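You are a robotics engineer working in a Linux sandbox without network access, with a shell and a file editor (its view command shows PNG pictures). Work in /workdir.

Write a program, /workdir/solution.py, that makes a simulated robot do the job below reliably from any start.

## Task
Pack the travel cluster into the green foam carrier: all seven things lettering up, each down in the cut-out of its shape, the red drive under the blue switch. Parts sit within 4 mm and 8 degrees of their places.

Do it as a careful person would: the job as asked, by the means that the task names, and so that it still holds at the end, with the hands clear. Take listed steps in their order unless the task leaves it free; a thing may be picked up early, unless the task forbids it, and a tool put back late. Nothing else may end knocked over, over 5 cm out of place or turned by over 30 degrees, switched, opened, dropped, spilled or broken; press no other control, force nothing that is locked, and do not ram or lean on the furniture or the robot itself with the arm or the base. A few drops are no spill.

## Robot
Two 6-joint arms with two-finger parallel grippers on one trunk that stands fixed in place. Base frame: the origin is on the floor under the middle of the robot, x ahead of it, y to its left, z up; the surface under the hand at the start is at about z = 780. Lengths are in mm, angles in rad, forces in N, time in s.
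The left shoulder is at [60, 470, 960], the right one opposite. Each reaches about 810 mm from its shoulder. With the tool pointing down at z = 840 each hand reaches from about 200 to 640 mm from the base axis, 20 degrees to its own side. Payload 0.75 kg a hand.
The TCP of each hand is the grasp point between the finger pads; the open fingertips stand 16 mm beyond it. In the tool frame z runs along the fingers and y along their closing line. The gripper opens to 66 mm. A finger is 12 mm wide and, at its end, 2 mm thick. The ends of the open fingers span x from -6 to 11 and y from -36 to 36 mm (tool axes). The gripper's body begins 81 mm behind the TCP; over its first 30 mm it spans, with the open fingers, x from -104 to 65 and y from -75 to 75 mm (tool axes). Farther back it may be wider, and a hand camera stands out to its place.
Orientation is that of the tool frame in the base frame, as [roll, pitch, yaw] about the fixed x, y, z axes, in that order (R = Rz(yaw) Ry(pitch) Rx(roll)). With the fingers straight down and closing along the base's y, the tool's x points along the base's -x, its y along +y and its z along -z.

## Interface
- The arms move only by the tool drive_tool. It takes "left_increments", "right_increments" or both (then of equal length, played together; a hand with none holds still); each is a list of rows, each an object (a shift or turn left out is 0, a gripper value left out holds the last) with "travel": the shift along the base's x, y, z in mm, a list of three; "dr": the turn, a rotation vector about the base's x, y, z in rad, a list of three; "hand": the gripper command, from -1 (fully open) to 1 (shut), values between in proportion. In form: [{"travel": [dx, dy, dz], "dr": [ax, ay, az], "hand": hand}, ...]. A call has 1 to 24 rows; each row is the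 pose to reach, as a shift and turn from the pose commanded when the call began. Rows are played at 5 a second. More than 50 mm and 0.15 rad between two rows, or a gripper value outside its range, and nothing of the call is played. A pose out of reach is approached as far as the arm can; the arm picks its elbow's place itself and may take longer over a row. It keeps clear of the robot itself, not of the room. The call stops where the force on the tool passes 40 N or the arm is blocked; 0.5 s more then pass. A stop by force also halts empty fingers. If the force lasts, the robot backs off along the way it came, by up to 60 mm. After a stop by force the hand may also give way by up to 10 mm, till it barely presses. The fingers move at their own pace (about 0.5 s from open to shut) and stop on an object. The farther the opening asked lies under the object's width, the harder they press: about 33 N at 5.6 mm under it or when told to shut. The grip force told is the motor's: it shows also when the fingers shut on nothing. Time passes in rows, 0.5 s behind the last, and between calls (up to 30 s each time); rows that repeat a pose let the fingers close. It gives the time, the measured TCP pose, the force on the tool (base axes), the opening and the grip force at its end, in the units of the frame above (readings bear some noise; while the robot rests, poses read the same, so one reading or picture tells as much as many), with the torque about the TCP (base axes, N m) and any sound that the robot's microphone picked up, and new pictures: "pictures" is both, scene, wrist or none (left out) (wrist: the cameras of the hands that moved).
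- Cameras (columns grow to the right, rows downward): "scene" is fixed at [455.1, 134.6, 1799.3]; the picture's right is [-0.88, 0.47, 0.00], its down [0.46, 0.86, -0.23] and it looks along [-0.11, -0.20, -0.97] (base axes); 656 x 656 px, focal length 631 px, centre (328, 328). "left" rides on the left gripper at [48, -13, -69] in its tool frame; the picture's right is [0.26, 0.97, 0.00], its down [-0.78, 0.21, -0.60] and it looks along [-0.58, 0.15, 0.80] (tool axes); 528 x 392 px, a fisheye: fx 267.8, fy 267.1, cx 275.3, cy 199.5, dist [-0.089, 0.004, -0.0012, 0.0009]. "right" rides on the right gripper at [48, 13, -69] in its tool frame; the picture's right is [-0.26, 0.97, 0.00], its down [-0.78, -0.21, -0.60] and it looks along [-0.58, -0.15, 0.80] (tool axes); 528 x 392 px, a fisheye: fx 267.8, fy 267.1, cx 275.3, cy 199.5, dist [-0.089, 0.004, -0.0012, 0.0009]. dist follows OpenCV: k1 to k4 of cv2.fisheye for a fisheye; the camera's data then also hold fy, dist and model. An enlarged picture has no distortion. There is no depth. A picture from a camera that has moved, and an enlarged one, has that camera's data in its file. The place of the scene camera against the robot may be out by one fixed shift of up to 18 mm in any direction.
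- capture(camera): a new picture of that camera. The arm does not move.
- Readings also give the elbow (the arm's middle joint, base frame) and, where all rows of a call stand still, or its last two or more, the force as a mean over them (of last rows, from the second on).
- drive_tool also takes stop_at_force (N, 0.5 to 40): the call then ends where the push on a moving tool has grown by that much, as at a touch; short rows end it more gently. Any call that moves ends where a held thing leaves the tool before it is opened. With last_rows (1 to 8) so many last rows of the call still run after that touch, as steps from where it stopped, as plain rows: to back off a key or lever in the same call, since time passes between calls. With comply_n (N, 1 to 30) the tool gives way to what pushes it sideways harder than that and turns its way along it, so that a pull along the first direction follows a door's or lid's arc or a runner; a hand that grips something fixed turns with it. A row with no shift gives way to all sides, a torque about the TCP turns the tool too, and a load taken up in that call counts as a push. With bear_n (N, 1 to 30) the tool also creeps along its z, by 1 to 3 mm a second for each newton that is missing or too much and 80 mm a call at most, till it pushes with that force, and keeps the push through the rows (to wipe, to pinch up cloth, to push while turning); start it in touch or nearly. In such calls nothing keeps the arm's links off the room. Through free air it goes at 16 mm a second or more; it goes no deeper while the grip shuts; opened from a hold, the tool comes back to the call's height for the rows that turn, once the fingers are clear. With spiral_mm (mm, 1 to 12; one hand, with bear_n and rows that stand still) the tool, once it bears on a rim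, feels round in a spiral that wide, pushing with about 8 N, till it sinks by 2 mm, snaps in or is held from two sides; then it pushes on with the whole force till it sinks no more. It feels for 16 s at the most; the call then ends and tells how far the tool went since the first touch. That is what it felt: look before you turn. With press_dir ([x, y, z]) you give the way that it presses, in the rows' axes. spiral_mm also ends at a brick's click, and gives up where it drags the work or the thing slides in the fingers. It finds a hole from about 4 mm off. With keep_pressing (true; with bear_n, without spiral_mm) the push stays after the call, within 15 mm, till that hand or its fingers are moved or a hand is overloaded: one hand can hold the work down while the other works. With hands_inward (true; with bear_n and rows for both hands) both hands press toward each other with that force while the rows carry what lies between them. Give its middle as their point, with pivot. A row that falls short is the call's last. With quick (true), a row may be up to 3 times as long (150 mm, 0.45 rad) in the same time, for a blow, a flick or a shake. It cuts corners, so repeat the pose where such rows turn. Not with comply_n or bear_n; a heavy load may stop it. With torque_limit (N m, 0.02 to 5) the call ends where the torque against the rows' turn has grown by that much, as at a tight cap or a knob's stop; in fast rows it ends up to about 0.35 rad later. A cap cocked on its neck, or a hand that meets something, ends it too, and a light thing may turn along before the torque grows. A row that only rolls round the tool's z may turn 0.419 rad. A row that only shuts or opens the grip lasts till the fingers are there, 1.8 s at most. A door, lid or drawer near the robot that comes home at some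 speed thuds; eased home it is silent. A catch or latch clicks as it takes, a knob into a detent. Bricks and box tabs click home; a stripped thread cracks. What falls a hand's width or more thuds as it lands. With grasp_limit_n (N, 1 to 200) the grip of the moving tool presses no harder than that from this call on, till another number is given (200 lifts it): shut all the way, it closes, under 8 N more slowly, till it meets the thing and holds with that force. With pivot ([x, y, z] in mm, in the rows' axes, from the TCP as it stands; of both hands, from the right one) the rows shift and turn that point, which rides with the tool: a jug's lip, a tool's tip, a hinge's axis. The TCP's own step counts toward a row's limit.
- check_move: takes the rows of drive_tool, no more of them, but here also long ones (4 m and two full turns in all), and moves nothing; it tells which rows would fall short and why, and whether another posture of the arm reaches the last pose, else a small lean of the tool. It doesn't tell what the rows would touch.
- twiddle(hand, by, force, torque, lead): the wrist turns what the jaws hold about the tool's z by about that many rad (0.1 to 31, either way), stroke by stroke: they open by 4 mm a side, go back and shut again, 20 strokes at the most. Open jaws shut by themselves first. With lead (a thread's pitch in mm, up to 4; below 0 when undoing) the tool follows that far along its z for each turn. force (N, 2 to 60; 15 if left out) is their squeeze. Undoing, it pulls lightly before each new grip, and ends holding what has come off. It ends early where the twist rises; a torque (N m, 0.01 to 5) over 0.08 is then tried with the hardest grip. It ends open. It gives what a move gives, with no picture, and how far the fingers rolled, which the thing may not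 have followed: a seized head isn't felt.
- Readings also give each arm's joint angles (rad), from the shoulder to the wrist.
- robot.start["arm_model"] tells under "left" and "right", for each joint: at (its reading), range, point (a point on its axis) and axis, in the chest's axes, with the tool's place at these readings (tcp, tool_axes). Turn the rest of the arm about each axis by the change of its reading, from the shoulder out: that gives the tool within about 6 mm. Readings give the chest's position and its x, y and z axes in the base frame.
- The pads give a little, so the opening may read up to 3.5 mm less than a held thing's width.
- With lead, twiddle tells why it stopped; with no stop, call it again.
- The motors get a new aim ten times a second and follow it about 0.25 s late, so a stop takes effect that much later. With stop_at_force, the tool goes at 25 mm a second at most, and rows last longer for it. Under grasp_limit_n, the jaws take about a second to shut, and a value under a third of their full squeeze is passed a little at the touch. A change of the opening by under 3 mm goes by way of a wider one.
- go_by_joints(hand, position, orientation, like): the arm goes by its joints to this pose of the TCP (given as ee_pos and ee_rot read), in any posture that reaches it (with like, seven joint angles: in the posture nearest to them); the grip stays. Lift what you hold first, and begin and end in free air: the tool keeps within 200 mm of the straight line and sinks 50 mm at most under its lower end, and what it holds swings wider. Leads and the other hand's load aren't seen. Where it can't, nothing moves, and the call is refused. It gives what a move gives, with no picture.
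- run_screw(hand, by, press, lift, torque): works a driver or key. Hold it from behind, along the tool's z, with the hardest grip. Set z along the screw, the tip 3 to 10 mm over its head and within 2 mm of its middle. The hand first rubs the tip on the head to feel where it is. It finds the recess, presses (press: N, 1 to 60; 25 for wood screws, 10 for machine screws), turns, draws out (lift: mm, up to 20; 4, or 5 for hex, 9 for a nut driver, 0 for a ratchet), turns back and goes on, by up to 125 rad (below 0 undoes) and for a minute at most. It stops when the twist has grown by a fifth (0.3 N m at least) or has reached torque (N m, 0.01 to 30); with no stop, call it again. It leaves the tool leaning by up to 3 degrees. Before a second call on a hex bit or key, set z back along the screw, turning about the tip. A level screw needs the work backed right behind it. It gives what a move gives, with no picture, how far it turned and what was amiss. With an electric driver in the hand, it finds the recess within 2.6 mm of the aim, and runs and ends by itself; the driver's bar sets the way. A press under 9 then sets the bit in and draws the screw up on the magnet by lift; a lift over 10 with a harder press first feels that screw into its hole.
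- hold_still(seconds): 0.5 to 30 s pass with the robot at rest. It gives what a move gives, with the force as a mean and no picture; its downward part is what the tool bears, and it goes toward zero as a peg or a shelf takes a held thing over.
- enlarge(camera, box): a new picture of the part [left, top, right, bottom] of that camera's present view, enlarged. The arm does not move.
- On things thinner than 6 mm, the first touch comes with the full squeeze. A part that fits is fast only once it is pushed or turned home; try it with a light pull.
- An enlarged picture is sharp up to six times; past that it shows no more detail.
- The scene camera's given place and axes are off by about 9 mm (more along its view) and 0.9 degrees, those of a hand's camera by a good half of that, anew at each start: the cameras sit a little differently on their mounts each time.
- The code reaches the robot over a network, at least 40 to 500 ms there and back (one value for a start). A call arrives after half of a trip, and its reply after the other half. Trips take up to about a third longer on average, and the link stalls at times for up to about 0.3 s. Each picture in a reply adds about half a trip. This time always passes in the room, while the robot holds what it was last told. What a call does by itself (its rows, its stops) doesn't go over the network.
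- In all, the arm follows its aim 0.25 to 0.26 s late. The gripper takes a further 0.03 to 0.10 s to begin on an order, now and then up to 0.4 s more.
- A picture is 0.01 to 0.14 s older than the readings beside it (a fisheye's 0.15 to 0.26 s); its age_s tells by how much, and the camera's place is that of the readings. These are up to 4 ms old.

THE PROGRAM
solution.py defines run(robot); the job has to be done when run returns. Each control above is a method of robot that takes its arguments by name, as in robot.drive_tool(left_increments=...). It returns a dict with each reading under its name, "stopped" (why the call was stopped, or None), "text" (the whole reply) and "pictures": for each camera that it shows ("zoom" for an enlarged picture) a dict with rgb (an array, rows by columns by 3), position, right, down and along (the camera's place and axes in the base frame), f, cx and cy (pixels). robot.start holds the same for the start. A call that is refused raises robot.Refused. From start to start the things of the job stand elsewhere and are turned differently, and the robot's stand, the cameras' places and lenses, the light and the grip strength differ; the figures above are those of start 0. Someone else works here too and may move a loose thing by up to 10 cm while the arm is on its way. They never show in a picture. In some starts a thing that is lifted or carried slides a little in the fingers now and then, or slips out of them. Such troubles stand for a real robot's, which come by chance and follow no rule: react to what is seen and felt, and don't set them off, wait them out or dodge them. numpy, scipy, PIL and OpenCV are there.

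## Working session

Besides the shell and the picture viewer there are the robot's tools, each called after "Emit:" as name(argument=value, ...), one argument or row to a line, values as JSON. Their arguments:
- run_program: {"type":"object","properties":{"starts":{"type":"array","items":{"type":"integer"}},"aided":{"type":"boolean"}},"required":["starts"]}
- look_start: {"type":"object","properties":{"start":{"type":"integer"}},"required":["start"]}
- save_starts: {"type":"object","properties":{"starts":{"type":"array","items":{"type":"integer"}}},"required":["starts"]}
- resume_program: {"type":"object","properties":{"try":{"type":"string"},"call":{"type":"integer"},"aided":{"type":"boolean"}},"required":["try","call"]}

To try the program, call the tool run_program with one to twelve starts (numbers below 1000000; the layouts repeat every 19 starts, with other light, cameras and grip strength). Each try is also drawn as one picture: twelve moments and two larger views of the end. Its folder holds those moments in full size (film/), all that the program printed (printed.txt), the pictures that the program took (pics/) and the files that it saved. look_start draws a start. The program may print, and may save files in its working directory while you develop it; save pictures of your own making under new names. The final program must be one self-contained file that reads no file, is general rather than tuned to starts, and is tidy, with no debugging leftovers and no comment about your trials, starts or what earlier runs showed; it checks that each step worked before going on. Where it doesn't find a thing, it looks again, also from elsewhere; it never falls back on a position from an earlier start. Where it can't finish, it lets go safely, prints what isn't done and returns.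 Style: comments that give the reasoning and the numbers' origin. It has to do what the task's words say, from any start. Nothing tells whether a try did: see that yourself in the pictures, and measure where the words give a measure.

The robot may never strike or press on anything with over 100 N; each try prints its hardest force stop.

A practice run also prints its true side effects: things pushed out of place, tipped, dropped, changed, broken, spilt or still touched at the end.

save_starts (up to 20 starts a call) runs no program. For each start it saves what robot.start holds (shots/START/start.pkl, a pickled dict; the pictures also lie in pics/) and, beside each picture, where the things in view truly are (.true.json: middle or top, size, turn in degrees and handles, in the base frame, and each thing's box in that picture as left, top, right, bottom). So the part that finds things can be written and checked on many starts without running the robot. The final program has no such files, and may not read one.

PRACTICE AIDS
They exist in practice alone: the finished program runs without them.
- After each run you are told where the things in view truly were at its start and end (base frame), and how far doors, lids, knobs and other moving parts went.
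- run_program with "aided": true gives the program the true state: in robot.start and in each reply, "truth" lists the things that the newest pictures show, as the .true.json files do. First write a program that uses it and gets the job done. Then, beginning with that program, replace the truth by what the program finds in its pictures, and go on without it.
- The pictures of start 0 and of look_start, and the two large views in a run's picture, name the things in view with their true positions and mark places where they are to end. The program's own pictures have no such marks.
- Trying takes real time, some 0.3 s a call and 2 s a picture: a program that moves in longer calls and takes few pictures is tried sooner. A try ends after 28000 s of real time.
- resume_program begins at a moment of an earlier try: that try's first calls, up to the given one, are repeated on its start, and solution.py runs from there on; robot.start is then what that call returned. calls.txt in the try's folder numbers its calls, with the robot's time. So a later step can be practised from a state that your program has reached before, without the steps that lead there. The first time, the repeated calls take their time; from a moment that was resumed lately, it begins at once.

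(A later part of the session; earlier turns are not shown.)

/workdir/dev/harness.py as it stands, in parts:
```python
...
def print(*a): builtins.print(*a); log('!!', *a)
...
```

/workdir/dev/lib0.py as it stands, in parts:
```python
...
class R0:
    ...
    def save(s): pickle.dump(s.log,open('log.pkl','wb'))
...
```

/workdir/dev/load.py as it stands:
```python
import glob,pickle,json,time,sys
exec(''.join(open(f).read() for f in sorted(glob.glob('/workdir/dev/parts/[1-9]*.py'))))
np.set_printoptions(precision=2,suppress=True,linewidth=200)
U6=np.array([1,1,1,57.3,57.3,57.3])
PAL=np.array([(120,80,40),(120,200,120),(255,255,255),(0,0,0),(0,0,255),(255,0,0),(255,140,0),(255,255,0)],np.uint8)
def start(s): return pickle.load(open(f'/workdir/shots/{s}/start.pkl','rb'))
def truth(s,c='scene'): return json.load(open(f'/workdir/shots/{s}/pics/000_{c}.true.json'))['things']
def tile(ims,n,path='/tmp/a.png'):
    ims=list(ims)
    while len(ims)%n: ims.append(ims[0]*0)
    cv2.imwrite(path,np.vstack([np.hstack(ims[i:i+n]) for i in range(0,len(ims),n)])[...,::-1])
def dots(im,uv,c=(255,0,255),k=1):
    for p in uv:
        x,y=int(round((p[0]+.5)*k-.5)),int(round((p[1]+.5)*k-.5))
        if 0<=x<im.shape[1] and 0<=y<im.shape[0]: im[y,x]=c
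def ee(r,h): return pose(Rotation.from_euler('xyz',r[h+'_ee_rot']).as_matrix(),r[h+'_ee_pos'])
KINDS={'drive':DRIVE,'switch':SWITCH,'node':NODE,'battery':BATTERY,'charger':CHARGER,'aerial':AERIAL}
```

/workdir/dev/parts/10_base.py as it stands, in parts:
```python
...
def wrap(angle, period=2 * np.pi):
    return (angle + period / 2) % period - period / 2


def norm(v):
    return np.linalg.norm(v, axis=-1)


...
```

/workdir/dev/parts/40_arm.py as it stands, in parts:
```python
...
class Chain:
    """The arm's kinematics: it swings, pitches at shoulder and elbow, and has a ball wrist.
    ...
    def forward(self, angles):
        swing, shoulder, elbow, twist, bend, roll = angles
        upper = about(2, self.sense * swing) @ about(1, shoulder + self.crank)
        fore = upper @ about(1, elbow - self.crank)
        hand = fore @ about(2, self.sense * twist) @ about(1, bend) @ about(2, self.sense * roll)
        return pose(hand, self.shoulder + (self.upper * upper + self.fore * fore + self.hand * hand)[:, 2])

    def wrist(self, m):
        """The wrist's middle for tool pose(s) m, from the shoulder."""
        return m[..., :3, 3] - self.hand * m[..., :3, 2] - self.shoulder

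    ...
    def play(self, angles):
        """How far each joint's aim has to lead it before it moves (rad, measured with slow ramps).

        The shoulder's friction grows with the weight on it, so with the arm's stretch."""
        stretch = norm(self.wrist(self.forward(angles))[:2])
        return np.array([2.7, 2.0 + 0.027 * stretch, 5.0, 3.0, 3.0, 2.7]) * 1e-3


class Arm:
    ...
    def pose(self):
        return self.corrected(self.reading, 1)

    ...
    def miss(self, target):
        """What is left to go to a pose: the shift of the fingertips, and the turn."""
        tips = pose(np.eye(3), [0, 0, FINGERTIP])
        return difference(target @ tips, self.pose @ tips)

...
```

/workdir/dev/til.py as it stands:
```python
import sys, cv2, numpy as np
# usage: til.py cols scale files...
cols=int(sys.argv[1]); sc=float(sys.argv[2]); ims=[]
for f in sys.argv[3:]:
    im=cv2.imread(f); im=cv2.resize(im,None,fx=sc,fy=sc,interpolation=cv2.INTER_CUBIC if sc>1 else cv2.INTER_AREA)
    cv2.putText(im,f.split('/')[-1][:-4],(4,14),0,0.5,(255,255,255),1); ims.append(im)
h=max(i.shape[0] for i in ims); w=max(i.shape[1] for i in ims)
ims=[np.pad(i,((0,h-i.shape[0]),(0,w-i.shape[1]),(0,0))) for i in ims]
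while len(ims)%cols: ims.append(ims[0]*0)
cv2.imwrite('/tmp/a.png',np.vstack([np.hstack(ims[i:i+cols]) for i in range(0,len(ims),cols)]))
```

```bash
cd /workdir; awk '/== drag carrier \[14.9/,0' runs/017_start40/log.txt | cut -c1-170 | head -24; echo; awk '/== pack blue switch from \[492/,0' runs/017_start41/log.txt | cut -c1-170 | grep -B22 -A3 '!! the blue'; for s in 38 39 41; do echo "## $s"; grep -E "^==|   rel|  --" runs/017_start$s/log.txt | grep -B11 "inserted False" | cut -c1-110; done
```

```text
== drag carrier [14.9 64.6 -2.9] left lean -0 t=704
    go left [452.7  67.9 908. ] miss [ 2.9 -4.1  8.2 -1.2 -2.4  0. ] open 66.1 
      #105 W carrier at [443.4  36.7 814.6] yaw 4.6 tilt 1.8 moved [ 4.  -6.3  0.6  1.8  0.1 -0.1] q 0.82 146 n13
    go left [457.6  59.3 859. ] miss [ 2.5  0.4 14.6 -0.9 -1.1 -0. ] open 66.1 
      #106 W carrier at [440.1  35.5 812.4] yaw 4.7 tilt 1.1 moved [-3.5  1.8 -1.6 -1.1  0.2  0.1] q 0.93 88 n1
    go left [454.   61.4 859. ] miss [-1.6  3.7 -5.3  0.9  0.6  0.2] open 66.1 
    go left [454.   61.4 859. ] miss [ 1.4 -1.3  0.3 -0.1 -0.4 -0.1] open 66.1 
    go left [454.   61.4 833. ] miss [ 0.4 -1.6  1.5 -0.5 -0.4 -0.1] open 66.1 
    go left [469.5 127.  830.1] miss [14.6 20.6 -2.7  1.4 -0.1  2. ] open 55.4 T
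    go left [460.2 113.7 878.2] miss [-1.7 -0.   0.   0.2  0.1 -0.1] open 66.1 
      #107 W blue switch at [458.7 106.9 802. ] yaw -0.3 tilt 0.8 moved [-0.7  1.9 -2.   0.6  0.5 -0.1] q 0.99 206 n1
      #107 W carrier at [430.   81.4 814.7] yaw -0.1 tilt 0.1 moved [-9.3  0.4  0.7  0.1  0.   0.1] q 0.84 144 n2
!! the blue switch is not down in its cut-out
    go left [ 224.3  517.  1115.9] miss [ -1.8   1.2 -10.6  -1.2  -1.9  -0.2] open 66.1 
      #108 S carrier at [435.7  87.1 815.2] yaw -0.3 tilt 0.1 moved [ 5.7  5.8  1.2 -0.1  0.1 -0.2] q 0.98 276 n1
      #108 S blue switch at [455.9 110.4 807.7] yaw 0.6 tilt 8.6 moved [-2.3 -1.4 -0.3 -3.7  7.7  0.9] q 0.85 127 n3
  survey carrier [435.7  87.1] -0.3 [('switch', 459.0, 107.0, 801.0, 0)] clutter 32 packed 6
== pack blue switch from [458.9 106.5 801.3] left lean -0 t=743
    go left [463.1 106.5 906. ] miss [ 3.1 -3.2 10.7 -1.5 -0.7 -0. ] open 66.1 
      #109 W blue switch at [456.9 105.8 800.2] yaw -0.2 tilt 1.5 moved [-2.  -0.7 -1.  -1.3 -0.7  0.1] q 1.00 195 n1
    go left [460.8 106.3 857. ] miss [ 0.8  0.7  3.6 -0.3 -0.2  0.1] open 66.1 
      #110 W blue switch at [455.8 106.3 799.9] yaw -0.1 tilt 1.3 moved [-0.8 -0.  -0.3 -1.  -0.9  0.1] q 1.00 195 n1
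    go left [459.6 106.7 831. ] miss [ 0.7 -0.1  0.3  0.   0.2  0. ] open 66.1 
    go left [459.2 106.5 852.7] miss [ 2.4 -0.1  3.1 -0.4 -0.6  0.1] open 55.4 

    go left [425.7 -58.6 859.2] miss [ 3.2  0.5  1.1 -0.2  0.1 -0. ] open 55.7 
    go left [425.7 -58.6 859.2] miss [ 2.1  1.3  0.3  0.2 -0.3  0. ] open 55.7 
    go left [425.7 -58.6 859.2] miss [-0.4 -0.3 -0.5  0.1 -0.2  0.1] open 55.7 
    go left [425.7 -58.6 845.2] miss [-0.6 -0.1 -2.7  0.3  0.1  0.1] open 55.7 T
      #96 W carrier at [398.8 -51.4 813.2] yaw -73.7 tilt 0.2 moved [ 0.6 -0.2 -0.8  0.1  0.1  0.1] q 0.89 58 n1
   rel [ 2.3  3.5  5.2  8.  -5.2 -0.2] gap [3.8 5.4] depth 2.9 held [2.3 0.5 7.9] err [1.9 2.9 6.1] -11.9
    go left [423.7 -52.6 845.2] miss [-1.   1.1  0.  -0.1 -0.   0.5] open 55.7 T
      #97 W carrier at [398.9 -49.8 815.6] yaw -73.6 tilt 0.2 moved [-1.6  0.6  1.6  0.1 -0.1  0.1] q 0.96 72 n1
   rel [-0.9  2.7  2.1  8.1 -4.8 -0.6] gap [0.4 4.9] depth 5.8 held [2.3 0.5 7.9] err [1.8 3.1 6.1] -13.6
    go left [425.1 -54.3 841.8] miss [-0.2 -1.2 -0.3  0.  -0.1  0. ] open 55.7 T
      #98 W carrier at [394.7 -48.2 812.4] yaw -74.3 tilt 0.2 moved [-2.7 -3.5 -1.6 -0.2  0.1 -0.7] q 0.98 83 n1
   rel [-1.5  7.3  1.   8.2 -0.1  0.7] gap [0.1 8.2] depth 3.1 held [2.3 0.5 7.9] err [1.9 2.9 6.1] -11.9
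    go left [414.4 -55.5 841.8] miss [-3.6 -0.6 -0.6  0.2  0.4 -0.1] open 55.7 T
      #99 W carrier at [395.  -47.7 814.6] yaw -74.3 tilt 0.1 moved [-0.4  0.3  0.6 -0.1  0.   0. ] q 0.97 68 n1
   rel [-1.1 -0.6  0.3  8.6 -0.4  0.1] gap [0.2 0.9] depth 4.2 held [2.3 0.5 7.9] err [2.  2.9 6.1] -12.5
    go left [420.3 -53.4 832. ] miss [-2.5  1.9 -6.6  0.5  0.9  0. ] open 55.7 T
      #100 W carrier at [393.  -38.8 815.3] yaw -74.3 tilt 0.9 moved [-9.1  0.5  1.3 -0.  -0.9 -0. ] q 0.89 58 n2
   rel [ 9.9 -0.8 -6.5  0.7  0.1  0. ] gap [11.1  0.4] depth 6.7 held [2.3 0.5 7.9] err [2.4 3.6 6.1] -14.1
  -- inserted True
    go left [418.4 -34.9 874.7] miss [-3.7  2.  -4.1  0.3  0.1  0.1] open 65.9 
      #101 W blue switch at [422.9 -61.6 801.8] yaw -74.8 tilt 0.7 moved [10.3 -1.4 -2.2 -0.7  0.1 -0.4] q 0.99 193 n1
      #101 W carrier at [394.  -42.1 814.2] yaw -74.6 tilt 0.5 moved [ 3.7  0.   0.2 -0.4 -0.3 -0.3] q 0.79 136 n2
!! the blue switch is not down in its cut-out
    go left [ 224.1  516.9 1116.1] miss [ -0.9   0.3 -16.2   1.6  -2.7   0.2] open 65.9 
      #102 S carrier at [391.3 -48.7 816.2] yaw -76.5 tilt 0.6 moved [ 6.1 -4.7  2.2 -0.6  0.  -1.9] q 0.93 261 n1
      #102 S blue switch at [420.1 -63.4 811.4] yaw 103.3 tilt 0.3 moved [-2.1 -4.4  3.4  0.1  0.3  1.3] q 0.92 126 n1
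## 38
  -- insert corner [-1  1]
   rel [  4.8   1.2  40.4 -15.4  -4.5  -1. ] gap [6.5 0.1] depth -33.3 held [ 3.8 -0.2  6.1] err [ 0.2 -1.1  2
   rel [  2.3  -4.7  19.  -16.6  -4.3  -0.2] gap [3.8 6.7] depth -12.0 held [ 3.8 -0.2  6.1] err [ 0.1 -1.2  2
   rel [  3.9  -0.9   0.8 -15.8  -4.6  -0.2] gap [5.4 3. ] depth 6.3 held [ 3.8 -0.2  6.1] err [ 0.1 -1.2  2.9
   rel [  1.9  -0.5   1.2 -15.6  -5.2   0.1] gap [3.4 2.8] depth 6.4 held [ 3.8 -0.2  6.1] err [ 0.1 -1.2  2.9
   rel [  2.3  -0.8   0.6 -15.6  -5.1   0.2] gap [3.8 3.2] depth 6.8 held [ 3.8 -0.2  6.1] err [ 0.1 -1.2  2.9
   rel [  2.2  -1.5  -3.3 -15.6  -0.3   0.3] gap [3.4 3.4] depth 6.8 held [ 3.8 -0.2  6.1] err [ 0.1 -1.2  2.9
   rel [ -1.5   3.8   2.8 -16.3  -0.1  -0.3] gap [-0.3 -2.3] depth 0.7 held [ 3.8 -0.2  6.1] err [ 0.1 -1.2  2
   rel [ -5.2   3.5   3.  -16.   -0.   -0.3] gap [-3.9 -2.1] depth 0.4 held [ 3.8 -0.2  6.1] err [ 0.2 -0.7  2
   rel [-2.9  0.9 -5.1 -0.7  5.8  0.1] gap [-1.5  0.4] depth 0.4 held [ 3.4 -0.2  5.9] err [ 0.8 -0.4  2.8] -1
   rel [-3.1  0.5 -5.5 -0.9  6.1 -0.1] gap [-1.6  0.6] depth 0.5 held [ 2.8 -0.2  5.8] err [ 0.8 -0.4  2.8] -1
  -- inserted False
## 39
== pack orange battery from [296.8 -65.7 779.4] left lean -20 t=98
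  -- insert corner [-1 -1]
   rel [ 5.3  0.4 50.1 13.7 -6.2  0.6] gap [7.1 2. ] depth -42.0 held [ 6.5 -0.1  2.7] err [-4.   0.6  4.1] -1
   rel [ 6.3 -0.2  0.7 14.9 -5.6  0.2] gap [7.9 1.8] depth 7.0 held [ 6.5 -0.1  2.7] err [-3.9  0.4  4.1] -0.3
   rel [ 1.7  0.5  2.5 16.1 -4.9  0.3] gap [3.3 2.5] depth 5.0 held [ 6.5 -0.1  2.7] err [-4.   0.6  4.1] -1.6
   rel [-1.2  3.2  3.  16.1 -5.   0.2] gap [0.3 5.3] depth 4.5 held [ 6.5 -0.1  2.7] err [-4.   0.5  4.1] -1.3
   rel [-1.2  5.7  0.6 16.5 -0.2  0. ] gap [0.  7.4] depth 2.9 held [ 6.5 -0.1  2.7] err [-4.1  0.2  4.1] -1.4
   rel [-1.1 -0.6  1.6 16.4  0.  -0.1] gap [0.  1.2] depth 1.8 held [ 6.5 -0.1  2.7] err [-4.1  0.2  4.1] -1.6
   rel [-6.4 -4.9  4.  16.5  0.4  0.1] gap [-5.2 -3.3] depth -0.9 held [ 6.5 -0.1  2.7] err [-4.2  0.2  4.1] -
   rel [-9.7 -3.3  0.3  1.1  2.  -0. ] gap [-8.4 -2.1] depth -1.8 held [ 6.5 -0.1  2.7] err [-3.5 -0.6  4.1] -
   rel [-9.6 -2.2  0.3  0.7  1.1  0.3] gap [-8.3 -1.3] depth -1.0 held [ 6.5 -0.1  2.7] err [-3.4 -0.5  4.1] -
  -- inserted False
--
   rel [ 1.3 -0.9 -9.3  0.3  0.6  0.1] gap [-0.1  0.4] depth 10.0 held [3.8 0.3 7.1] err [-4.3  0.1  4.1] -0.6
  -- inserted True
== pack yellow aerial from [ 616.1 -125.9  779.8] right lean -26 t=638
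  -- insert corner [0 1]
   rel [ -5.4  -9.5  62.3 -17.1  -0.2  -1. ] gap [26.2 11.8] depth -54.9 held [5.9 0.3 7.5] err [ 2.2 -1.2  1.
   rel [ -3.9  -1.8   3.5 -17.1   0.7  -0.5] gap [26.2  4.1] depth 3.8 held [5.9 0.3 7.5] err [ 1.9 -1.1  1.3]
   rel [ -0.5  -2.4   8.1 -18.4  -0.2  -0. ] gap [26.2  4.9] depth -0.2 held [5.9 0.3 7.5] err [ 1.7 -1.2  1.3
   rel [  0.    5.    6.7 -18.3  -0.3  -0.2] gap [26.2 -2.5] depth 1.2 held [5.9 0.3 7.5] err [ 1.7 -1.1  1.3]
   rel [  0.9   4.5   7.7 -18.7  -0.3   0. ] gap [26.2 -2. ] depth 0.3 held [5.9 0.3 7.5] err [ 1.7 -1.1  1.3]
   rel [ 5.1  2.3 -2.2  0.3 -1.8 -0. ] gap [26.2 -1.1] depth 2.0 held [5.9 0.3 7.5] err [ 3.  -1.1  1.3] 5.0
   rel [ 5.   1.5 -1.9 -0.7 -1.4 -1. ] gap [26.2 -0.3] depth 2.1 held [5.9 0.3 7.5] err [ 2.9 -1.5  1.3] 5.7
  -- inserted False
## 41
== pack white node from [ 529.5 -294.1  779.3] right lean -10 t=397
  -- insert corner [-1  1]
   rel [  7.2  -5.1  44.3 -10.9  -9.1   0.9] gap [8.9 7.8] depth -34.5 held [ 1.9 -0.1  0.1] err [-2.9 -0.1  1
   rel [  3.4  -2.   19.1 -12.3  -6.    0.5] gap [4.9 4.4] depth -10.9 held [ 1.9 -0.1  0.1] err [-2.8 -0.2  1
   rel [  1.2  -1.3   5.8 -12.   -5.4   0.1] gap [2.7 3.4] depth 1.9 held [ 1.9 -0.1  0.1] err [-2.7 -0.2  1.5
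   rel [ -1.2  -2.7   4.  -11.9  -5.8  -0. ] gap [0.4 4.7] depth 4.0 held [ 1.9 -0.1  0.1] err [-2.6 -0.2  1.5
   rel [ -1.   -4.9   1.6 -12.1  -0.2   0.7] gap [0. 7.] depth 2.5 held [ 1.9 -0.1  0.1] err [-2.6 -0.2  1.5] 
   rel [ -0.8   1.7   4.9 -12.6   0.6   0.4] gap [0.2 0.2] depth -1.2 held [ 1.9 -0.1  0.1] err [-2.5 -0.1  1.
   rel [ -1.6   1.5   4.2 -12.6   0.3   0.4] gap [-0.6  0.4] depth -0.3 held [ 1.9 -0.1  0.1] err [-2.6 -0.   
   rel [-4.1 -0.7 -0.7 -0.4  0.8  0.3] gap [-3.   2.1] depth 0.2 held [ 1.9 -0.1  0.1] err [-2.7 -0.4  1.5] -0
   rel [-4.4  0.1 -1.9 -0.8  2.8  1.3] gap [-3.6  2.1] depth 0.2 held [1.7 0.1 0. ] err [-2.8 -0.4  1.5] -0.8
  -- inserted False
```

```bash
cd /workdir; awk '/== pack orange/,/inserted False/' runs/017_start38/log.txt | cut -c1-150 | tail -34; awk '/== pack white node from \[ 529/,/insert corner/' runs/017_start41/log.txt | cut -c1-150;  python3 dev/til.py 3 1.2 runs/017_start40/dbg/10{5,7}.png runs/017_start41/dbg/{096,099,100,101}.png
```

```text
   rel [  2.3  -4.7  19.  -16.6  -4.3  -0.2] gap [3.8 6.7] depth -12.0 held [ 3.8 -0.2  6.1] err [ 0.1 -1.2  2.9] -1.1
    go right [417.1 -42.1 859.3] miss [-0.1  0.7  0.4  0.  -0.1 -0.4] open 23.2 
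    go right [417.1 -42.1 845.3] miss [ 0.4  1.  -0.2  0.1  0.1  0.3] open 23.2 T
      #74 W carrier at [434.6  13.8 814.7] yaw -32.9 tilt 0.1 moved [-0.2  0.1  0.7  0.1 -0.1  0.2] q 1.00 31 n2
   rel [  3.9  -0.9   0.8 -15.8  -4.6  -0.2] gap [5.4 3. ] depth 6.3 held [ 3.8 -0.2  6.1] err [ 0.1 -1.2  2.9] -1.1
    go right [422.9 -45.9 845.3] miss [ 5.8 -1.7  1.   0.1 -0.6 -0.2] open 23.2 T
      #75 W carrier at [434.4  13.3 813.9] yaw -33.0 tilt 0.1 moved [-0.1 -0.3 -0.1  0.1 -0.1  0.1] q 1.00 30 n2
   rel [  1.9  -0.5   1.2 -15.6  -5.2   0.1] gap [3.4 2.8] depth 6.4 held [ 3.8 -0.2  6.1] err [ 0.1 -1.2  2.9] -1.1
    go right [422.9 -45.9 845.3] miss [ 5.9 -2.2  1.6  0.2 -0.5 -0.2] open 23.2 T
      #76 W carrier at [434.6  13.2 813.7] yaw -33.0 tilt 0.1 moved [ 0.1 -0.3 -0.3 -0.  -0.1  0.1] q 1.00 31 n2
   rel [  2.3  -0.8   0.6 -15.6  -5.1   0.2] gap [3.8 3.2] depth 6.8 held [ 3.8 -0.2  6.1] err [ 0.1 -1.2  2.9] -1.1
    go right [422.9 -45.9 845.3] miss [ 6.  -3.1  1.   0.2 -0.3 -0.2] open 23.2 T
    go right [420.1 -43.4 841.2] miss [ 4.7 -1.5  1.6  0.2 -0.4 -0.3] open 23.2 T
      #77 W carrier at [433.8  14.4 814.7] yaw -33.0 tilt 0.3 moved [-1.2  0.2  0.7  0.2 -0.2  0.1] q 0.97 31 n2
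   rel [  2.2  -1.5  -3.3 -15.6  -0.3   0.3] gap [3.4 3.4] depth 6.8 held [ 3.8 -0.2  6.1] err [ 0.1 -1.2  2.9] -1.1
    go right [415.9 -49.  841.2] miss [ 0.1 -1.  -4.1 -0.3  0.   0.3] open 23.2 T
      #78 W carrier at [431.5  14.8 814.3] yaw -32.8 tilt 0.4 moved [-3.3 -0.7  0.3  0.4 -0.2  0.3] q 0.97 37 n2
   rel [ -1.5   3.8   2.8 -16.3  -0.1  -0.3] gap [-0.3 -2.3] depth 0.7 held [ 3.8 -0.2  6.1] err [ 0.1 -1.2  2.9] -1.1
    go right [420.1 -43.4 841.2] miss [ 0.2  1.5 -4.2 -0.2  0.2 -0.4] open 23.2 T
    go right [415.9 -49.  841.2] miss [-0.6 -0.5 -4.4 -0.3  0.4  0.1] open 23.2 T
      #79 W carrier at [432.5  15.3 814.7] yaw -32.9 tilt 0.5 moved [-2.8  0.3  0.7  0.5 -0.2  0.1] q 0.98 40 n2
   rel [ -5.2   3.5   3.  -16.   -0.   -0.3] gap [-3.9 -2.1] depth 0.4 held [ 3.8 -0.2  6.1] err [ 0.2 -0.7  2.8] -1.4
    go right [417.8 -41.8 841.2] miss [ 0.6  0.7 -3.2 -0.1  0.4 -0.3] open 23.2 T
    go right [413.6 -47.4 841.2] miss [ 0.  -0.5 -4.  -0.4 -0.1  0.3] open 23.2 T
    go right [419.1 -38.8 833.1] miss [-0.  -0.8 -5.3 -0.5  0.7 -0. ] open 23.2 T
      #80 W orange battery at [424.8 -40.5 809.2] yaw 146.7 tilt 6.5 moved [-2.1 -0.   0.3  0.1  6.1 -0.3] q 1.00 149 n1
      #80 W carrier at [433.6  14.6 814.3] yaw -33.4 tilt 0.6 moved [ 1.5  0.3  0.3  0.2 -0.6 -0.4] q 1.00 44 n2
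   rel [-2.9  0.9 -5.1 -0.7  5.8  0.1] gap [-1.5  0.4] depth 0.4 held [ 3.4 -0.2  5.9] err [ 0.8 -0.4  2.8] -1.6
    go right [420.7 -39.9 833.2] miss [ 0.5 -1.4 -4.6 -0.4  0.3  0.1] open 23.2 T
      #81 W orange battery at [424.8 -40.2 808.5] yaw 146.5 tilt 6.2 moved [-2.  -0.1  0.3 -0.3  6.1 -0.1] q 0.99 145 n1
      #81 W carrier at [433.4  14.5 813.4] yaw -33.4 tilt 0.1 moved [ 0.2 -0.1 -0.6 -0.  -0.  -0. ] q 0.96 23 n2
   rel [-3.1  0.5 -5.5 -0.9  6.1 -0.1] gap [-1.6  0.6] depth 0.5 held [ 2.8 -0.2  5.8] err [ 0.8 -0.4  2.8] -1.6
    go right [421.8 -40.5 833.3] miss [ 0.1 -1.6 -5.  -0.3  0.3  0.4] open 23.2 T
  -- inserted False
== pack white node from [ 529.5 -294.1  779.3] right lean -10 t=397
    go right [ 547.8 -294.3  881. ] miss [ 1.7  2.7  8.9  0.4 -1.3  0.1] open 54.1 
      #56 W white node at [ 528.1 -294.4  781.8] yaw -1.1 tilt 0.9 moved [-1.4 -0.4  2.6  0.9 -0.2 -0.5] q 1.00 149 n1
    go right [ 537.8 -295.   835.3] miss [ 1.3  1.7  3.5  0.3 -0.9  0.2] open 54.1 
      #57 W white node at [ 528.7 -294.5  781.8] yaw -1.7 tilt 1.4 moved [ 0.7  0.3  0.   1.4 -0.2 -0.6] q 1.00 149 n1
    go right [ 534.  -295.2  809.7] miss [ 2.5 -0.7  4.   0.2 -0.3 -0.1] open 54.1 
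    go right [ 531.  -294.6  826.4] miss [ 1.1  0.   3.4  0.  -0.4 -0.1] open 36.8 
      #58 W white node at [ 528.3 -294.   801.6] yaw -2.0 tilt 1.5 moved [ 1.   1.1  2.2  1.5 -0.2 -0.3] q 0.96 108 n1
  -- insert corner [-1  1]
```

View /tmp/a.png

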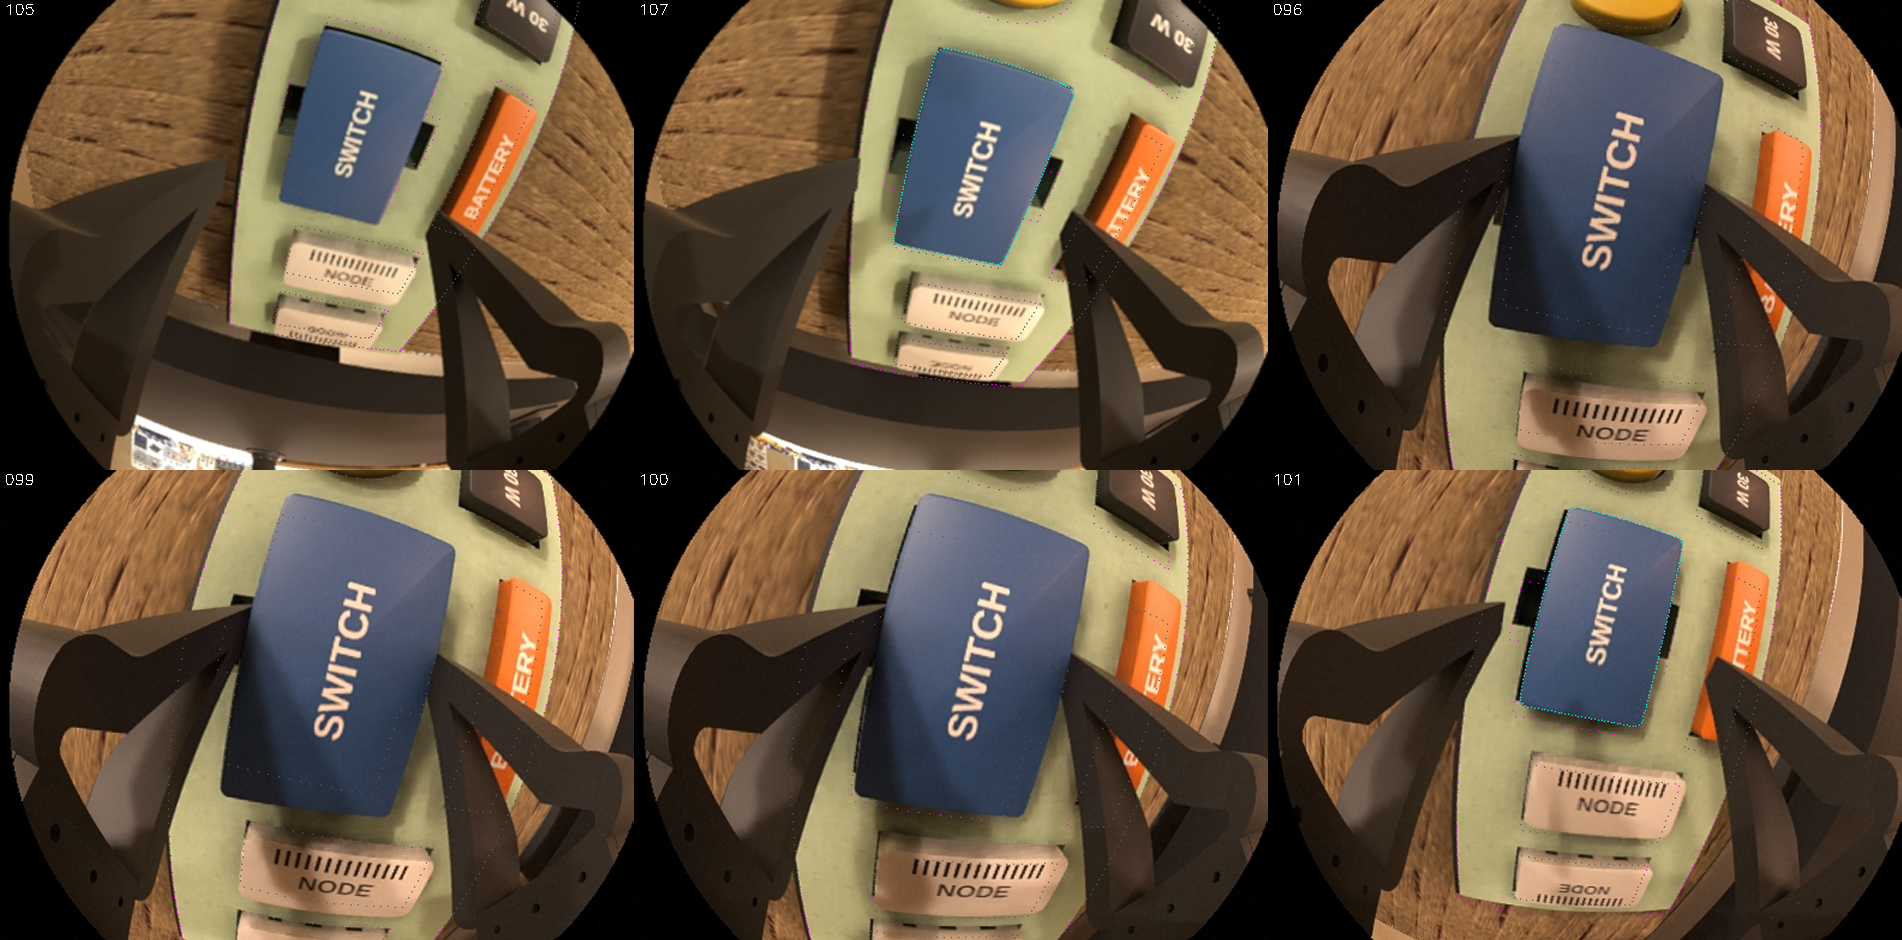

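```bash
cd /workdir/dev; cat > e_moves.py <<'EOF'
import sys
from load import *
s0=start(0); chest=pose(np.eye(3),[0,0,960])
CH={h:Chain(s0['arm_model'][h],chest) for h in ('left','right')}
rows=[]
for ri,run in enumerate(sys.argv[1:]):
    M=pickle.load(open(run+'/moves.pkl','rb'))
    for side,a0,l0,tg,a1,touch,load,step in M:
        if touch: continue
        ch=CH[side]; d=tg-a0; d[5]=wrap(d[5]); miss=tg-a1; miss[5]=wrap(miss[5])
        st0,st1=[norm(ch.wrist(ch.forward(a))[:2]) for a in (a0,tg)]
        rows.append((ri,side=='left',load,step,st0,st1,*d,*miss,*ch.play(tg),*l0,ch.forward(tg)[2,3]-ch.forward(a1)[2,3],ch.forward(tg)[2,3]-ch.forward(a0)[2,3]))
R=np.array(rows,float); np.save('/tmp/moves.npy',R)
for name,sel in (('step8-15 down',(R[:,3]<16)&(R[:,3]>7)&(R[:,-1]<-15)),('up',(R[:,3]<16)&(R[:,-1]>15)),('small',(R[:,3]<16)&(abs(R[:,-1])<15)),('long',R[:,3]>16)):
  print(name)
  for ri in range(len(sys.argv)-1):
    for left in (1,0):
        r=R[sel&(R[:,0]==ri)&(R[:,1]==left)]
        if len(r)>2: print('  ',ri,left,len(r),'z miss %.1f +- %.1f'%(r[:,-2].mean(),r[:,-2].std()),'along mrad',(r[:,12:18]*np.sign(r[:,6:12])).mean(0)*1e3,'sd',(r[:,12:18]*np.sign(r[:,6:12])).std(0)*1e3)
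EOF
python3 e_moves.py ../runs/016_start6 ../runs/017_start{38,39,40,41}
```

```text
step8-15 down
   0 1 22 z miss 1.7 +- 4.5 along mrad [ 0.11 -2.28 -0.28  0.54  0.62  0.7 ] sd [ 3.04 10.45  6.71  4.07  5.49  7.  ]
   0 0 4 z miss -0.8 +- 1.1 along mrad [ 0.55  1.23  1.92  0.71  0.78 -4.71] sd [1.14 2.8  2.83 2.87 1.89 4.15]
   1 1 16 z miss 2.1 +- 7.1 along mrad [ 0.97 -2.01  1.87  0.58 -0.94  1.13] sd [ 2.66 14.91 10.9   5.41  8.36  6.67]
   1 0 12 z miss -0.6 +- 1.7 along mrad [ 0.69 -0.27  3.11  2.6  -1.5   1.49] sd [2.09 5.75 8.4  3.91 4.97 6.91]
   2 1 14 z miss 3.0 +- 6.2 along mrad [ 0.42 -4.45 -0.39  1.74 -0.62  0.7 ] sd [ 2.38 12.12  7.57  4.68  4.48  6.47]
   2 0 16 z miss 1.7 +- 6.3 along mrad [ 0.76 -2.23 -2.77 -0.09 -1.44  0.12] sd [ 2.63 15.28 12.83  5.01  6.81  6.46]
   3 1 22 z miss 3.1 +- 5.6 along mrad [-0.11 -7.68 -1.94 -0.19  1.79 -0.66] sd [ 1.5  12.32  8.74  3.4   4.98  5.13]
   3 0 12 z miss 1.0 +- 4.9 along mrad [ 1.54 -1.82 -1.05 -0.55 -0.68  2.08] sd [ 2.7  10.01  6.75  4.79  7.1   7.69]
   4 1 8 z miss 1.2 +- 3.6 along mrad [-0.87 -3.69  2.06  3.24  0.64  3.06] sd [ 2.67 10.06 12.12  8.32  9.07  9.32]
   4 0 23 z miss 0.1 +- 3.5 along mrad [ 0.23  0.73  1.29 -0.15  1.28 -0.28] sd [ 3.09 10.63 10.7   3.58  7.99  6.52]
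up
   0 1 15 z miss 0.4 +- 1.5 along mrad [ 0.43  1.39 -1.07 -1.52  2.2   1.43] sd [1.68 3.25 6.75 2.44 6.24 3.98]
   0 0 4 z miss 2.2 +- 0.8 along mrad [ 0.09  3.91  2.11  1.68  4.28 -3.23] sd [1.71 2.68 6.9  2.56 3.39 3.72]
   1 1 13 z miss 0.5 +- 1.9 along mrad [ 0.61  4.78  3.05 -0.41 -6.15  1.51] sd [ 2.55  5.83 12.73  6.82  8.57  5.31]
   1 0 9 z miss 1.4 +- 1.9 along mrad [-0.77  4.49 -0.76  0.61 -1.15 -0.65] sd [1.79 4.15 7.78 2.95 5.52 5.2 ]
   2 1 10 z miss 1.1 +- 5.5 along mrad [-0.71  5.91  0.1   0.75  0.49 -1.8 ] sd [ 2.59  7.43 12.21  4.9   5.8   7.65]
   2 0 11 z miss 0.6 +- 1.7 along mrad [-0.66  4.43 -1.21 -0.02 -2.23 -0.49] sd [ 2.35  6.73 12.85  3.63  4.55  7.1 ]
   3 1 15 z miss 1.4 +- 1.8 along mrad [0.07 3.83 0.2  0.98 0.14 1.11] sd [1.9  3.19 5.88 2.53 4.04 3.97]
   3 0 11 z miss 0.9 +- 1.7 along mrad [-0.13  4.13  1.65  1.98  1.49  1.89] sd [ 1.44  4.53 10.58  3.96  6.52  5.59]
   4 1 5 z miss 1.2 +- 3.1 along mrad [-2.01  9.14  0.8   0.22 -4.49 -0.44] sd [ 1.57  4.14 19.6   4.75  9.7   3.28]
   4 0 15 z miss 1.8 +- 3.4 along mrad [ 1.14  3.26  2.16  0.69  2.65 -2.36] sd [1.55 5.64 6.32 2.38 4.46 4.62]
small
   0 1 11 z miss 0.4 +- 0.7 along mrad [ 1.66  2.05  1.36  0.49 -0.19  3.72] sd [1.87 2.21 5.36 4.44 4.25 4.91]
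   1 1 9 z miss 1.9 +- 3.5 along mrad [0.5  3.93 0.68 2.01 2.04 1.94] sd [1.99 6.63 3.6  2.2  6.14 4.79]
   1 0 5 z miss -0.3 +- 0.7 along mrad [ 0.24 -0.65 -0.72 -1.5   1.79 -2.52] sd [1.51 0.8  2.05 5.55 4.1  9.93]
   2 1 7 z miss -0.3 +- 2.2 along mrad [ 0.08 -0.22  1.15  1.41 -2.01  1.42] sd [2.14 3.73 3.61 4.44 3.17 2.34]
   2 0 7 z miss 1.7 +- 2.1 along mrad [0.72 2.63 1.03 1.34 0.66 0.55] sd [1.78 2.47 3.51 2.69 3.93 4.68]
   3 1 10 z miss -0.9 +- 2.7 along mrad [ 0.02 -0.13  1.12  0.1  -1.3   0.78] sd [1.79 4.22 7.02 4.72 6.09 3.72]
   3 0 3 z miss 1.6 +- 1.0 along mrad [ 0.59 -0.51 -2.29 -3.47 -2.34  3.97] sd [1.66 2.26 2.42 4.75 5.03 2.58]
   4 1 7 z miss 0.3 +- 0.6 along mrad [ 0.31  1.14  2.09 -2.53 -0.74 -1.38] sd [3.61 2.41 5.49 3.88 7.09 4.5 ]
   4 0 9 z miss 0.5 +- 1.4 along mrad [ 0.94  0.05  0.31 -0.38  0.05 -2.56] sd [2.26 1.94 4.64 4.5  2.79 4.28]
long
   0 1 27 z miss -0.4 +- 7.0 along mrad [-0.97 -2.21  8.48  6.04  1.6  -8.84] sd [ 9.56 17.84 22.95 15.64 26.07 13.59]
   0 0 9 z miss -1.5 +- 7.6 along mrad [ -4.32  -0.85  17.92 -10.25 -13.25  -6.09] sd [ 8.18  8.61 17.8  13.81 12.09  7.11]
   1 1 19 z miss -0.5 +- 9.5 along mrad [  7.36   0.52   7.33  12.43 -12.92  -9.4 ] sd [20.02 29.24 46.09 11.95 43.81 17.96]
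   1 0 16 z miss -0.4 +- 8.6 along mrad [  7.09  -2.75   9.49  -0.09 -16.07 -13.58] sd [16.34 22.79 34.57 20.01 32.8  17.27]
   2 1 17 z miss 0.2 +- 8.8 along mrad [ 14.34   4.17  12.96   9.12   1.43 -21.69] sd [25.37 23.86 38.23 17.28 46.04 18.09]
   2 0 20 z miss -1.3 +- 10.2 along mrad [ 12.33   2.05  24.1   -0.29  -8.96 -13.09] sd [22.93 22.49 35.23 22.1  41.34 18.84]
   3 1 25 z miss -0.1 +- 9.2 along mrad [  6.12   1.75  18.72   3.09  -1.12 -12.38] sd [19.05 25.38 32.89 20.09 40.42 17.43]
   3 0 17 z miss -0.1 +- 7.9 along mrad [ 13.47  -3.59  10.71   6.95  -5.42 -20.82] sd [20.91 17.17 24.48 19.09 26.08 20.29]
   4 1 13 z miss -0.8 +- 9.5 along mrad [  1.29   3.06  21.71  -4.87 -22.03  -5.3 ] sd [ 9.41 24.36 36.89 17.06 33.87 10.88]
   4 0 28 z miss 0.1 +- 8.8 along mrad [ 6.05  4.37 16.47  7.26 -3.2  -6.48] sd [15.47 20.98 32.8  13.84 34.81 19.17]
```

```bash
cd /workdir/dev; cat > e_m2.py <<'EOF'
import numpy as np
np.set_printoptions(precision=1,suppress=True,linewidth=200)
R=np.load('/tmp/moves.npy')
sel=(R[:,3]<16)&(R[:,3]>7)&(abs(R[:,-2])>4.5)
print('run L load step st0 st1 | d shoulder elbow | miss sh el | play sh | lag0 sh el | zmiss dz')
for i in np.flatnonzero(sel):
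    r=R[i]; p=R[i-1]
    print(r[:4].astype(int),r[4:6].round(), r[7:9]*1e3, r[13:15]*1e3, r[19:20]*1e3, r[25:27]*1e3, r[-2:], '| prev step',p[3],p[4:6].round(),p[7:9]*1e3,p[13:15]*1e3)
EOF
python3 e_m2.py
```

```text
run L load step st0 st1 | d shoulder elbow | miss sh el | play sh | lag0 sh el | zmiss dz
[ 0  1  0 15] [474. 478.] [79.8 19.3] [-14.2  -0.7] [14.9] [-0.3 -3.3] [  6.8 -43.5] | prev step 35.0 [171. 472.] [1101.  -443.3] [-15.    0.7]
[ 0  1  1 12] [446. 455.] [96.8  3.6] [-6.2 -8.4] [14.3] [4.9 5. ] [  4.8 -44.8] | prev step 35.0 [479. 441.] [-194.8  138.8] [-5.8 28.8]
[ 0  1  0 15] [545. 556.] [ 97.2 -37.7] [-24.8  11.3] [17.] [-7.  7.] [ 11.1 -41.4] | prev step 35.0 [184. 541.] [1296.4 -827.1] [-23.6  13.9]
[ 0  1  0 15] [552. 557.] [61.4  5.8] [-25.6   7.8] [17.] [-12.5   5. ] [ 12.4 -34.7] | prev step 35.0 [178. 547.] [1345.7 -880.3] [-27.3  21.7]
[ 0  1  0 15] [558. 567.] [ 83.7 -20.1] [-21.3   7.9] [17.3] [-6.8  0.4] [  9.7 -41.8] | prev step 35.0 [181. 555.] [1365.2 -989.6] [-23.8   7.4]
[ 1  1  0 15] [534. 543.] [ 90.4 -19.6] [-31.6  13.4] [16.7] [-16.2   7. ] [ 15.4 -39.7] | prev step 35.0 [167. 528.] [1308.6 -744. ] [-32.4  34. ]
[ 1  1  1 12] [562. 551.] [-10.9 187.3] [-12.9   7.3] [16.9] [-17.2   5. ] [  4.8 -47.7] | prev step 35.0 [561. 551.] [-108.    -0.1] [-56.  114.9]
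[1 1 1 8] [553. 551.] [-15.5   8.5] [-15.5   5.5] [16.9] [-17.9   5. ] [6.8 5.8] | prev step 12.0 [562. 551.] [-10.9 187.3] [-12.9   7.3]
[1 1 1 8] [552. 551.] [-15.5   5.5] [-15.5   1.5] [16.9] [-16.9   5. ] [8.  6.8] | prev step 8.0 [553. 551.] [-15.5   8.5] [-15.5   5.5]
[ 1  1  1 12] [511. 509.] [27.3 49.4] [4.3 7.4] [15.8] [15.8  5. ] [ -4.5 -27.8] | prev step 35.0 [446. 509.] [ 108.6 -413.2] [-13.4   6.8]
[ 1  1  0 15] [542. 547.] [64.3  2.5] [-28.7   4.5] [16.8] [-12.8   5. ] [ 16.3 -33.8] | prev step 35.0 [170. 537.] [1319.7 -806.3] [-29.3  25.7]
[ 1  1  0 15] [553. 560.] [64.  10.1] [-32.    6.1] [17.1] [-7.7  1.6] [ 17.1 -37.4] | prev step 35.0 [178. 549.] [1326.5 -938.4] [-24.5   4.6]
[ 2  1  0 15] [562. 569.] [78.  -2.3] [-18.    6.7] [17.4] [ 3.2 -1.9] [  8.8 -42.3] | prev step 35.0 [165. 561.] [ 1455.1 -1024.9] [-13.9   1.1]
[ 2  1  1 12] [525. 518.] [20.4 93.8] [-22.6  -4.2] [16.] [-16.2   5. ] [ 14.7 -34.2] | prev step 35.0 [571. 514.] [-305.   379.4] [-33.   79.4]
[2 1 1 8] [519. 518.] [-23.4  -5.6] [-21.4  -3.6] [16.] [-8.6  3. ] [13.6 15.3] | prev step 12.0 [525. 518.] [20.4 93.8] [-22.6  -4.2]
[ 2  1  1 12] [506. 503.] [34.5 54.6] [10.5 -1.4] [15.6] [2.9 4. ] [ -4.9 -31. ] | prev step 35.0 [559. 505.] [-230.8  370.5] [-6.8  5.5]
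[ 2  0  0 15] [452. 468.] [115.8 -38.6] [-15.2  11.4] [14.6] [0. 5.] [  4.8 -40.7] | prev step 35.0 [169. 450.] [1039.9 -268. ] [-14.1   8. ]
[ 2  0  0 15] [557. 566.] [ 79.2 -26.8] [-45.8  32.2] [17.3] [-17.   7.] [ 17.3 -35.6] | prev step 35.0 [183. 551.] [1348.7 -915. ] [-35.3  31. ]
[ 2  1  0 15] [498. 500.] [61.3 42.8] [-15.7   3.8] [15.5] [-5.2  5.7] [  7.2 -41.3] | prev step 35.0 [177. 494.] [1120.5 -527.3] [-18.5   8.7]
[ 2  0  0 15] [537. 540.] [44.4 39.6] [-14.6  -0.4] [16.6] [-5.2  4.9] [  8.  -34.6] | prev step 35.0 [186. 534.] [1238.3 -798.1] [-21.7   7.9]
[ 2  1  1 10] [517. 517.] [-35.1 -14.2] [ -7.1 -10.2] [16.] [14.  -6.9] [ 6.3 22. ] | prev step 8.0 [520. 519.] [32.7 23.1] [ 8.7 -9.9]
[ 2  0  1 12] [516. 511.] [45.3 81.5] [-19.7  -4.5] [15.8] [-15.   2.] [ 13.  -45.6] | prev step 35.0 [578. 505.] [-379.4  523.8] [-26.4  85.8]
[2 0 1 8] [512. 511.] [-20.8  -2.4] [-6.8 -2.4] [15.8] [15.8  5. ] [ 5.5 13. ] | prev step 12.0 [516. 511.] [45.3 81.5] [-19.7  -4.5]
[ 2  0  1 12] [511. 510.] [40.8 37.3] [14.8 -9.7] [15.8] [7.8 5. ] [ -5.8 -29.5] | prev step 35.0 [557. 510.] [-207.8  322.2] [-5.8  6.2]
[ 2  1  0 15] [536. 554.] [ 114.3 -107.5] [-30.7   9.5] [17.] [-13.6   5. ] [ 16.3 -28.7] | prev step 35.0 [179. 531.] [1267.  -731.7] [-30.   16.3]
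[ 2  1  0 12] [484. 472.] [-99.3  28.3] [ 2.7 17.3] [14.8] [-7.6 15.5] [-7.7 40.1] | prev step 8.0 [553. 561.] [ 69.6 -49.6] [  8.6 -19.6]
[ 3  1  0 15] [523. 542.] [ 115.3 -109.3] [-27.7   7.7] [16.6] [-12.2   5. ] [ 14.7 -26. ] | prev step 35.0 [169. 518.] [1273.8 -647.4] [-28.2  20.6]
[ 3  0  0 15] [527. 540.] [101.2 -44.1] [-29.8   4.9] [16.6] [-15.2   5. ] [ 16.5 -38.7] | prev step 35.0 [168. 522.] [1282.8 -706.2] [-31.2  27.8]
[ 3  1  0 15] [553. 563.] [ 92.5 -30.3] [-33.5  17.7] [17.2] [-19.9  11. ] [ 14.8 -40.6] | prev step 35.0 [169. 545.] [1347.3 -855.3] [-43.7  46.7]
[ 3  1  0 15] [516. 514.] [43.5 72.2] [-32.5  21.2] [15.9] [-15.9   5. ] [ 11.  -42.8] | prev step 35.0 [171. 510.] [1183.  -632.6] [-32.   24.4]
[3 1 0 8] [513. 515.] [44.4 16.9] [ -1.6 -15.1] [15.9] [-15.9  -2.6] [  5.  -27.6] | prev step 8.0 [519. 515.] [-32.9  18.4] [ 7.1 -7.6]
[ 3  1  1 12] [496. 494.] [56.1 67.9] [-10.9   1.9] [15.3] [-7.6  5. ] [  5.7 -45.6] | prev step 35.0 [572. 490.] [-399.   529.8] [-15.   43.8]
[ 3  1  1 12] [527. 526.] [25.  42.6] [6.  3.6] [16.2] [16.2  5. ] [ -4.8 -25. ] | prev step 35.0 [439. 525.] [ 189.5 -558.2] [-13.5   1.8]
[ 3  1  0 15] [555. 564.] [75.7 -9.1] [-32.3  12.9] [17.2] [-11.8   7. ] [ 14.6 -39.7] | prev step 35.0 [160. 550.] [1386.4 -995. ] [-28.6  26. ]
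[3 1 0 8] [568. 558.] [-63.2  78.9] [4.8 7.9] [17.1] [17.3  5. ] [-5.3 12.5] | prev step 15.0 [555. 564.] [75.7 -9.1] [-32.3  12.9]
[ 4  1  1 12] [486. 477.] [ 5.2 86.2] [ 3.2 10.2] [14.9] [15.1  6. ] [ -4.6 -24.7] | prev step 35.0 [352. 480.] [ 246.8 -657.6] [-28.2  26.4]
[ 4  0  1 12] [421. 417.] [49.2 69.4] [14.2  3.4] [13.3] [11.7  5. ] [ -6.9 -38.3] | prev step 35.0 [559. 419.] [-558.4  765.9] [ 1.6 20.9]
[ 4  1  0 15] [527. 524.] [31.7 79.1] [-23.3  20.1] [16.1] [ 3.4 -5. ] [  6.6 -39.3] | prev step 35.0 [169. 525.] [1255.2 -758. ] [-12.8  -3. ]
[ 4  0  0 15] [538. 535.] [29.2 72.6] [-38.8  35.6] [16.4] [-8.6  7. ] [ 11.3 -35.4] | prev step 35.0 [178. 534.] [1265.  -780.5] [-23.   10.5]
[ 4  0  0 12] [547. 545.] [-64.9 -31.4] [ -3.9 -10.4] [16.7] [ 11.7 -11. ] [ 5.2 44.5] | prev step 8.0 [534. 537.] [46.8 10.3] [  7.8 -17.7]
[ 4  1  0 15] [386. 403.] [132.1 -41.1] [-15.9   5.9] [12.9] [-0.3 -5. ] [  6.2 -40.2] | prev step 35.0 [177. 386.] [837.3  63. ] [-12.7  -7. ]
[ 4  0  1 10] [540. 540.] [-26.7 -26.5] [-17.7  -5.5] [16.6] [19.6 -4. ] [11.2 22. ] | prev step 8.0 [539. 538.] [30.  33.7] [-15.   12.7]
```

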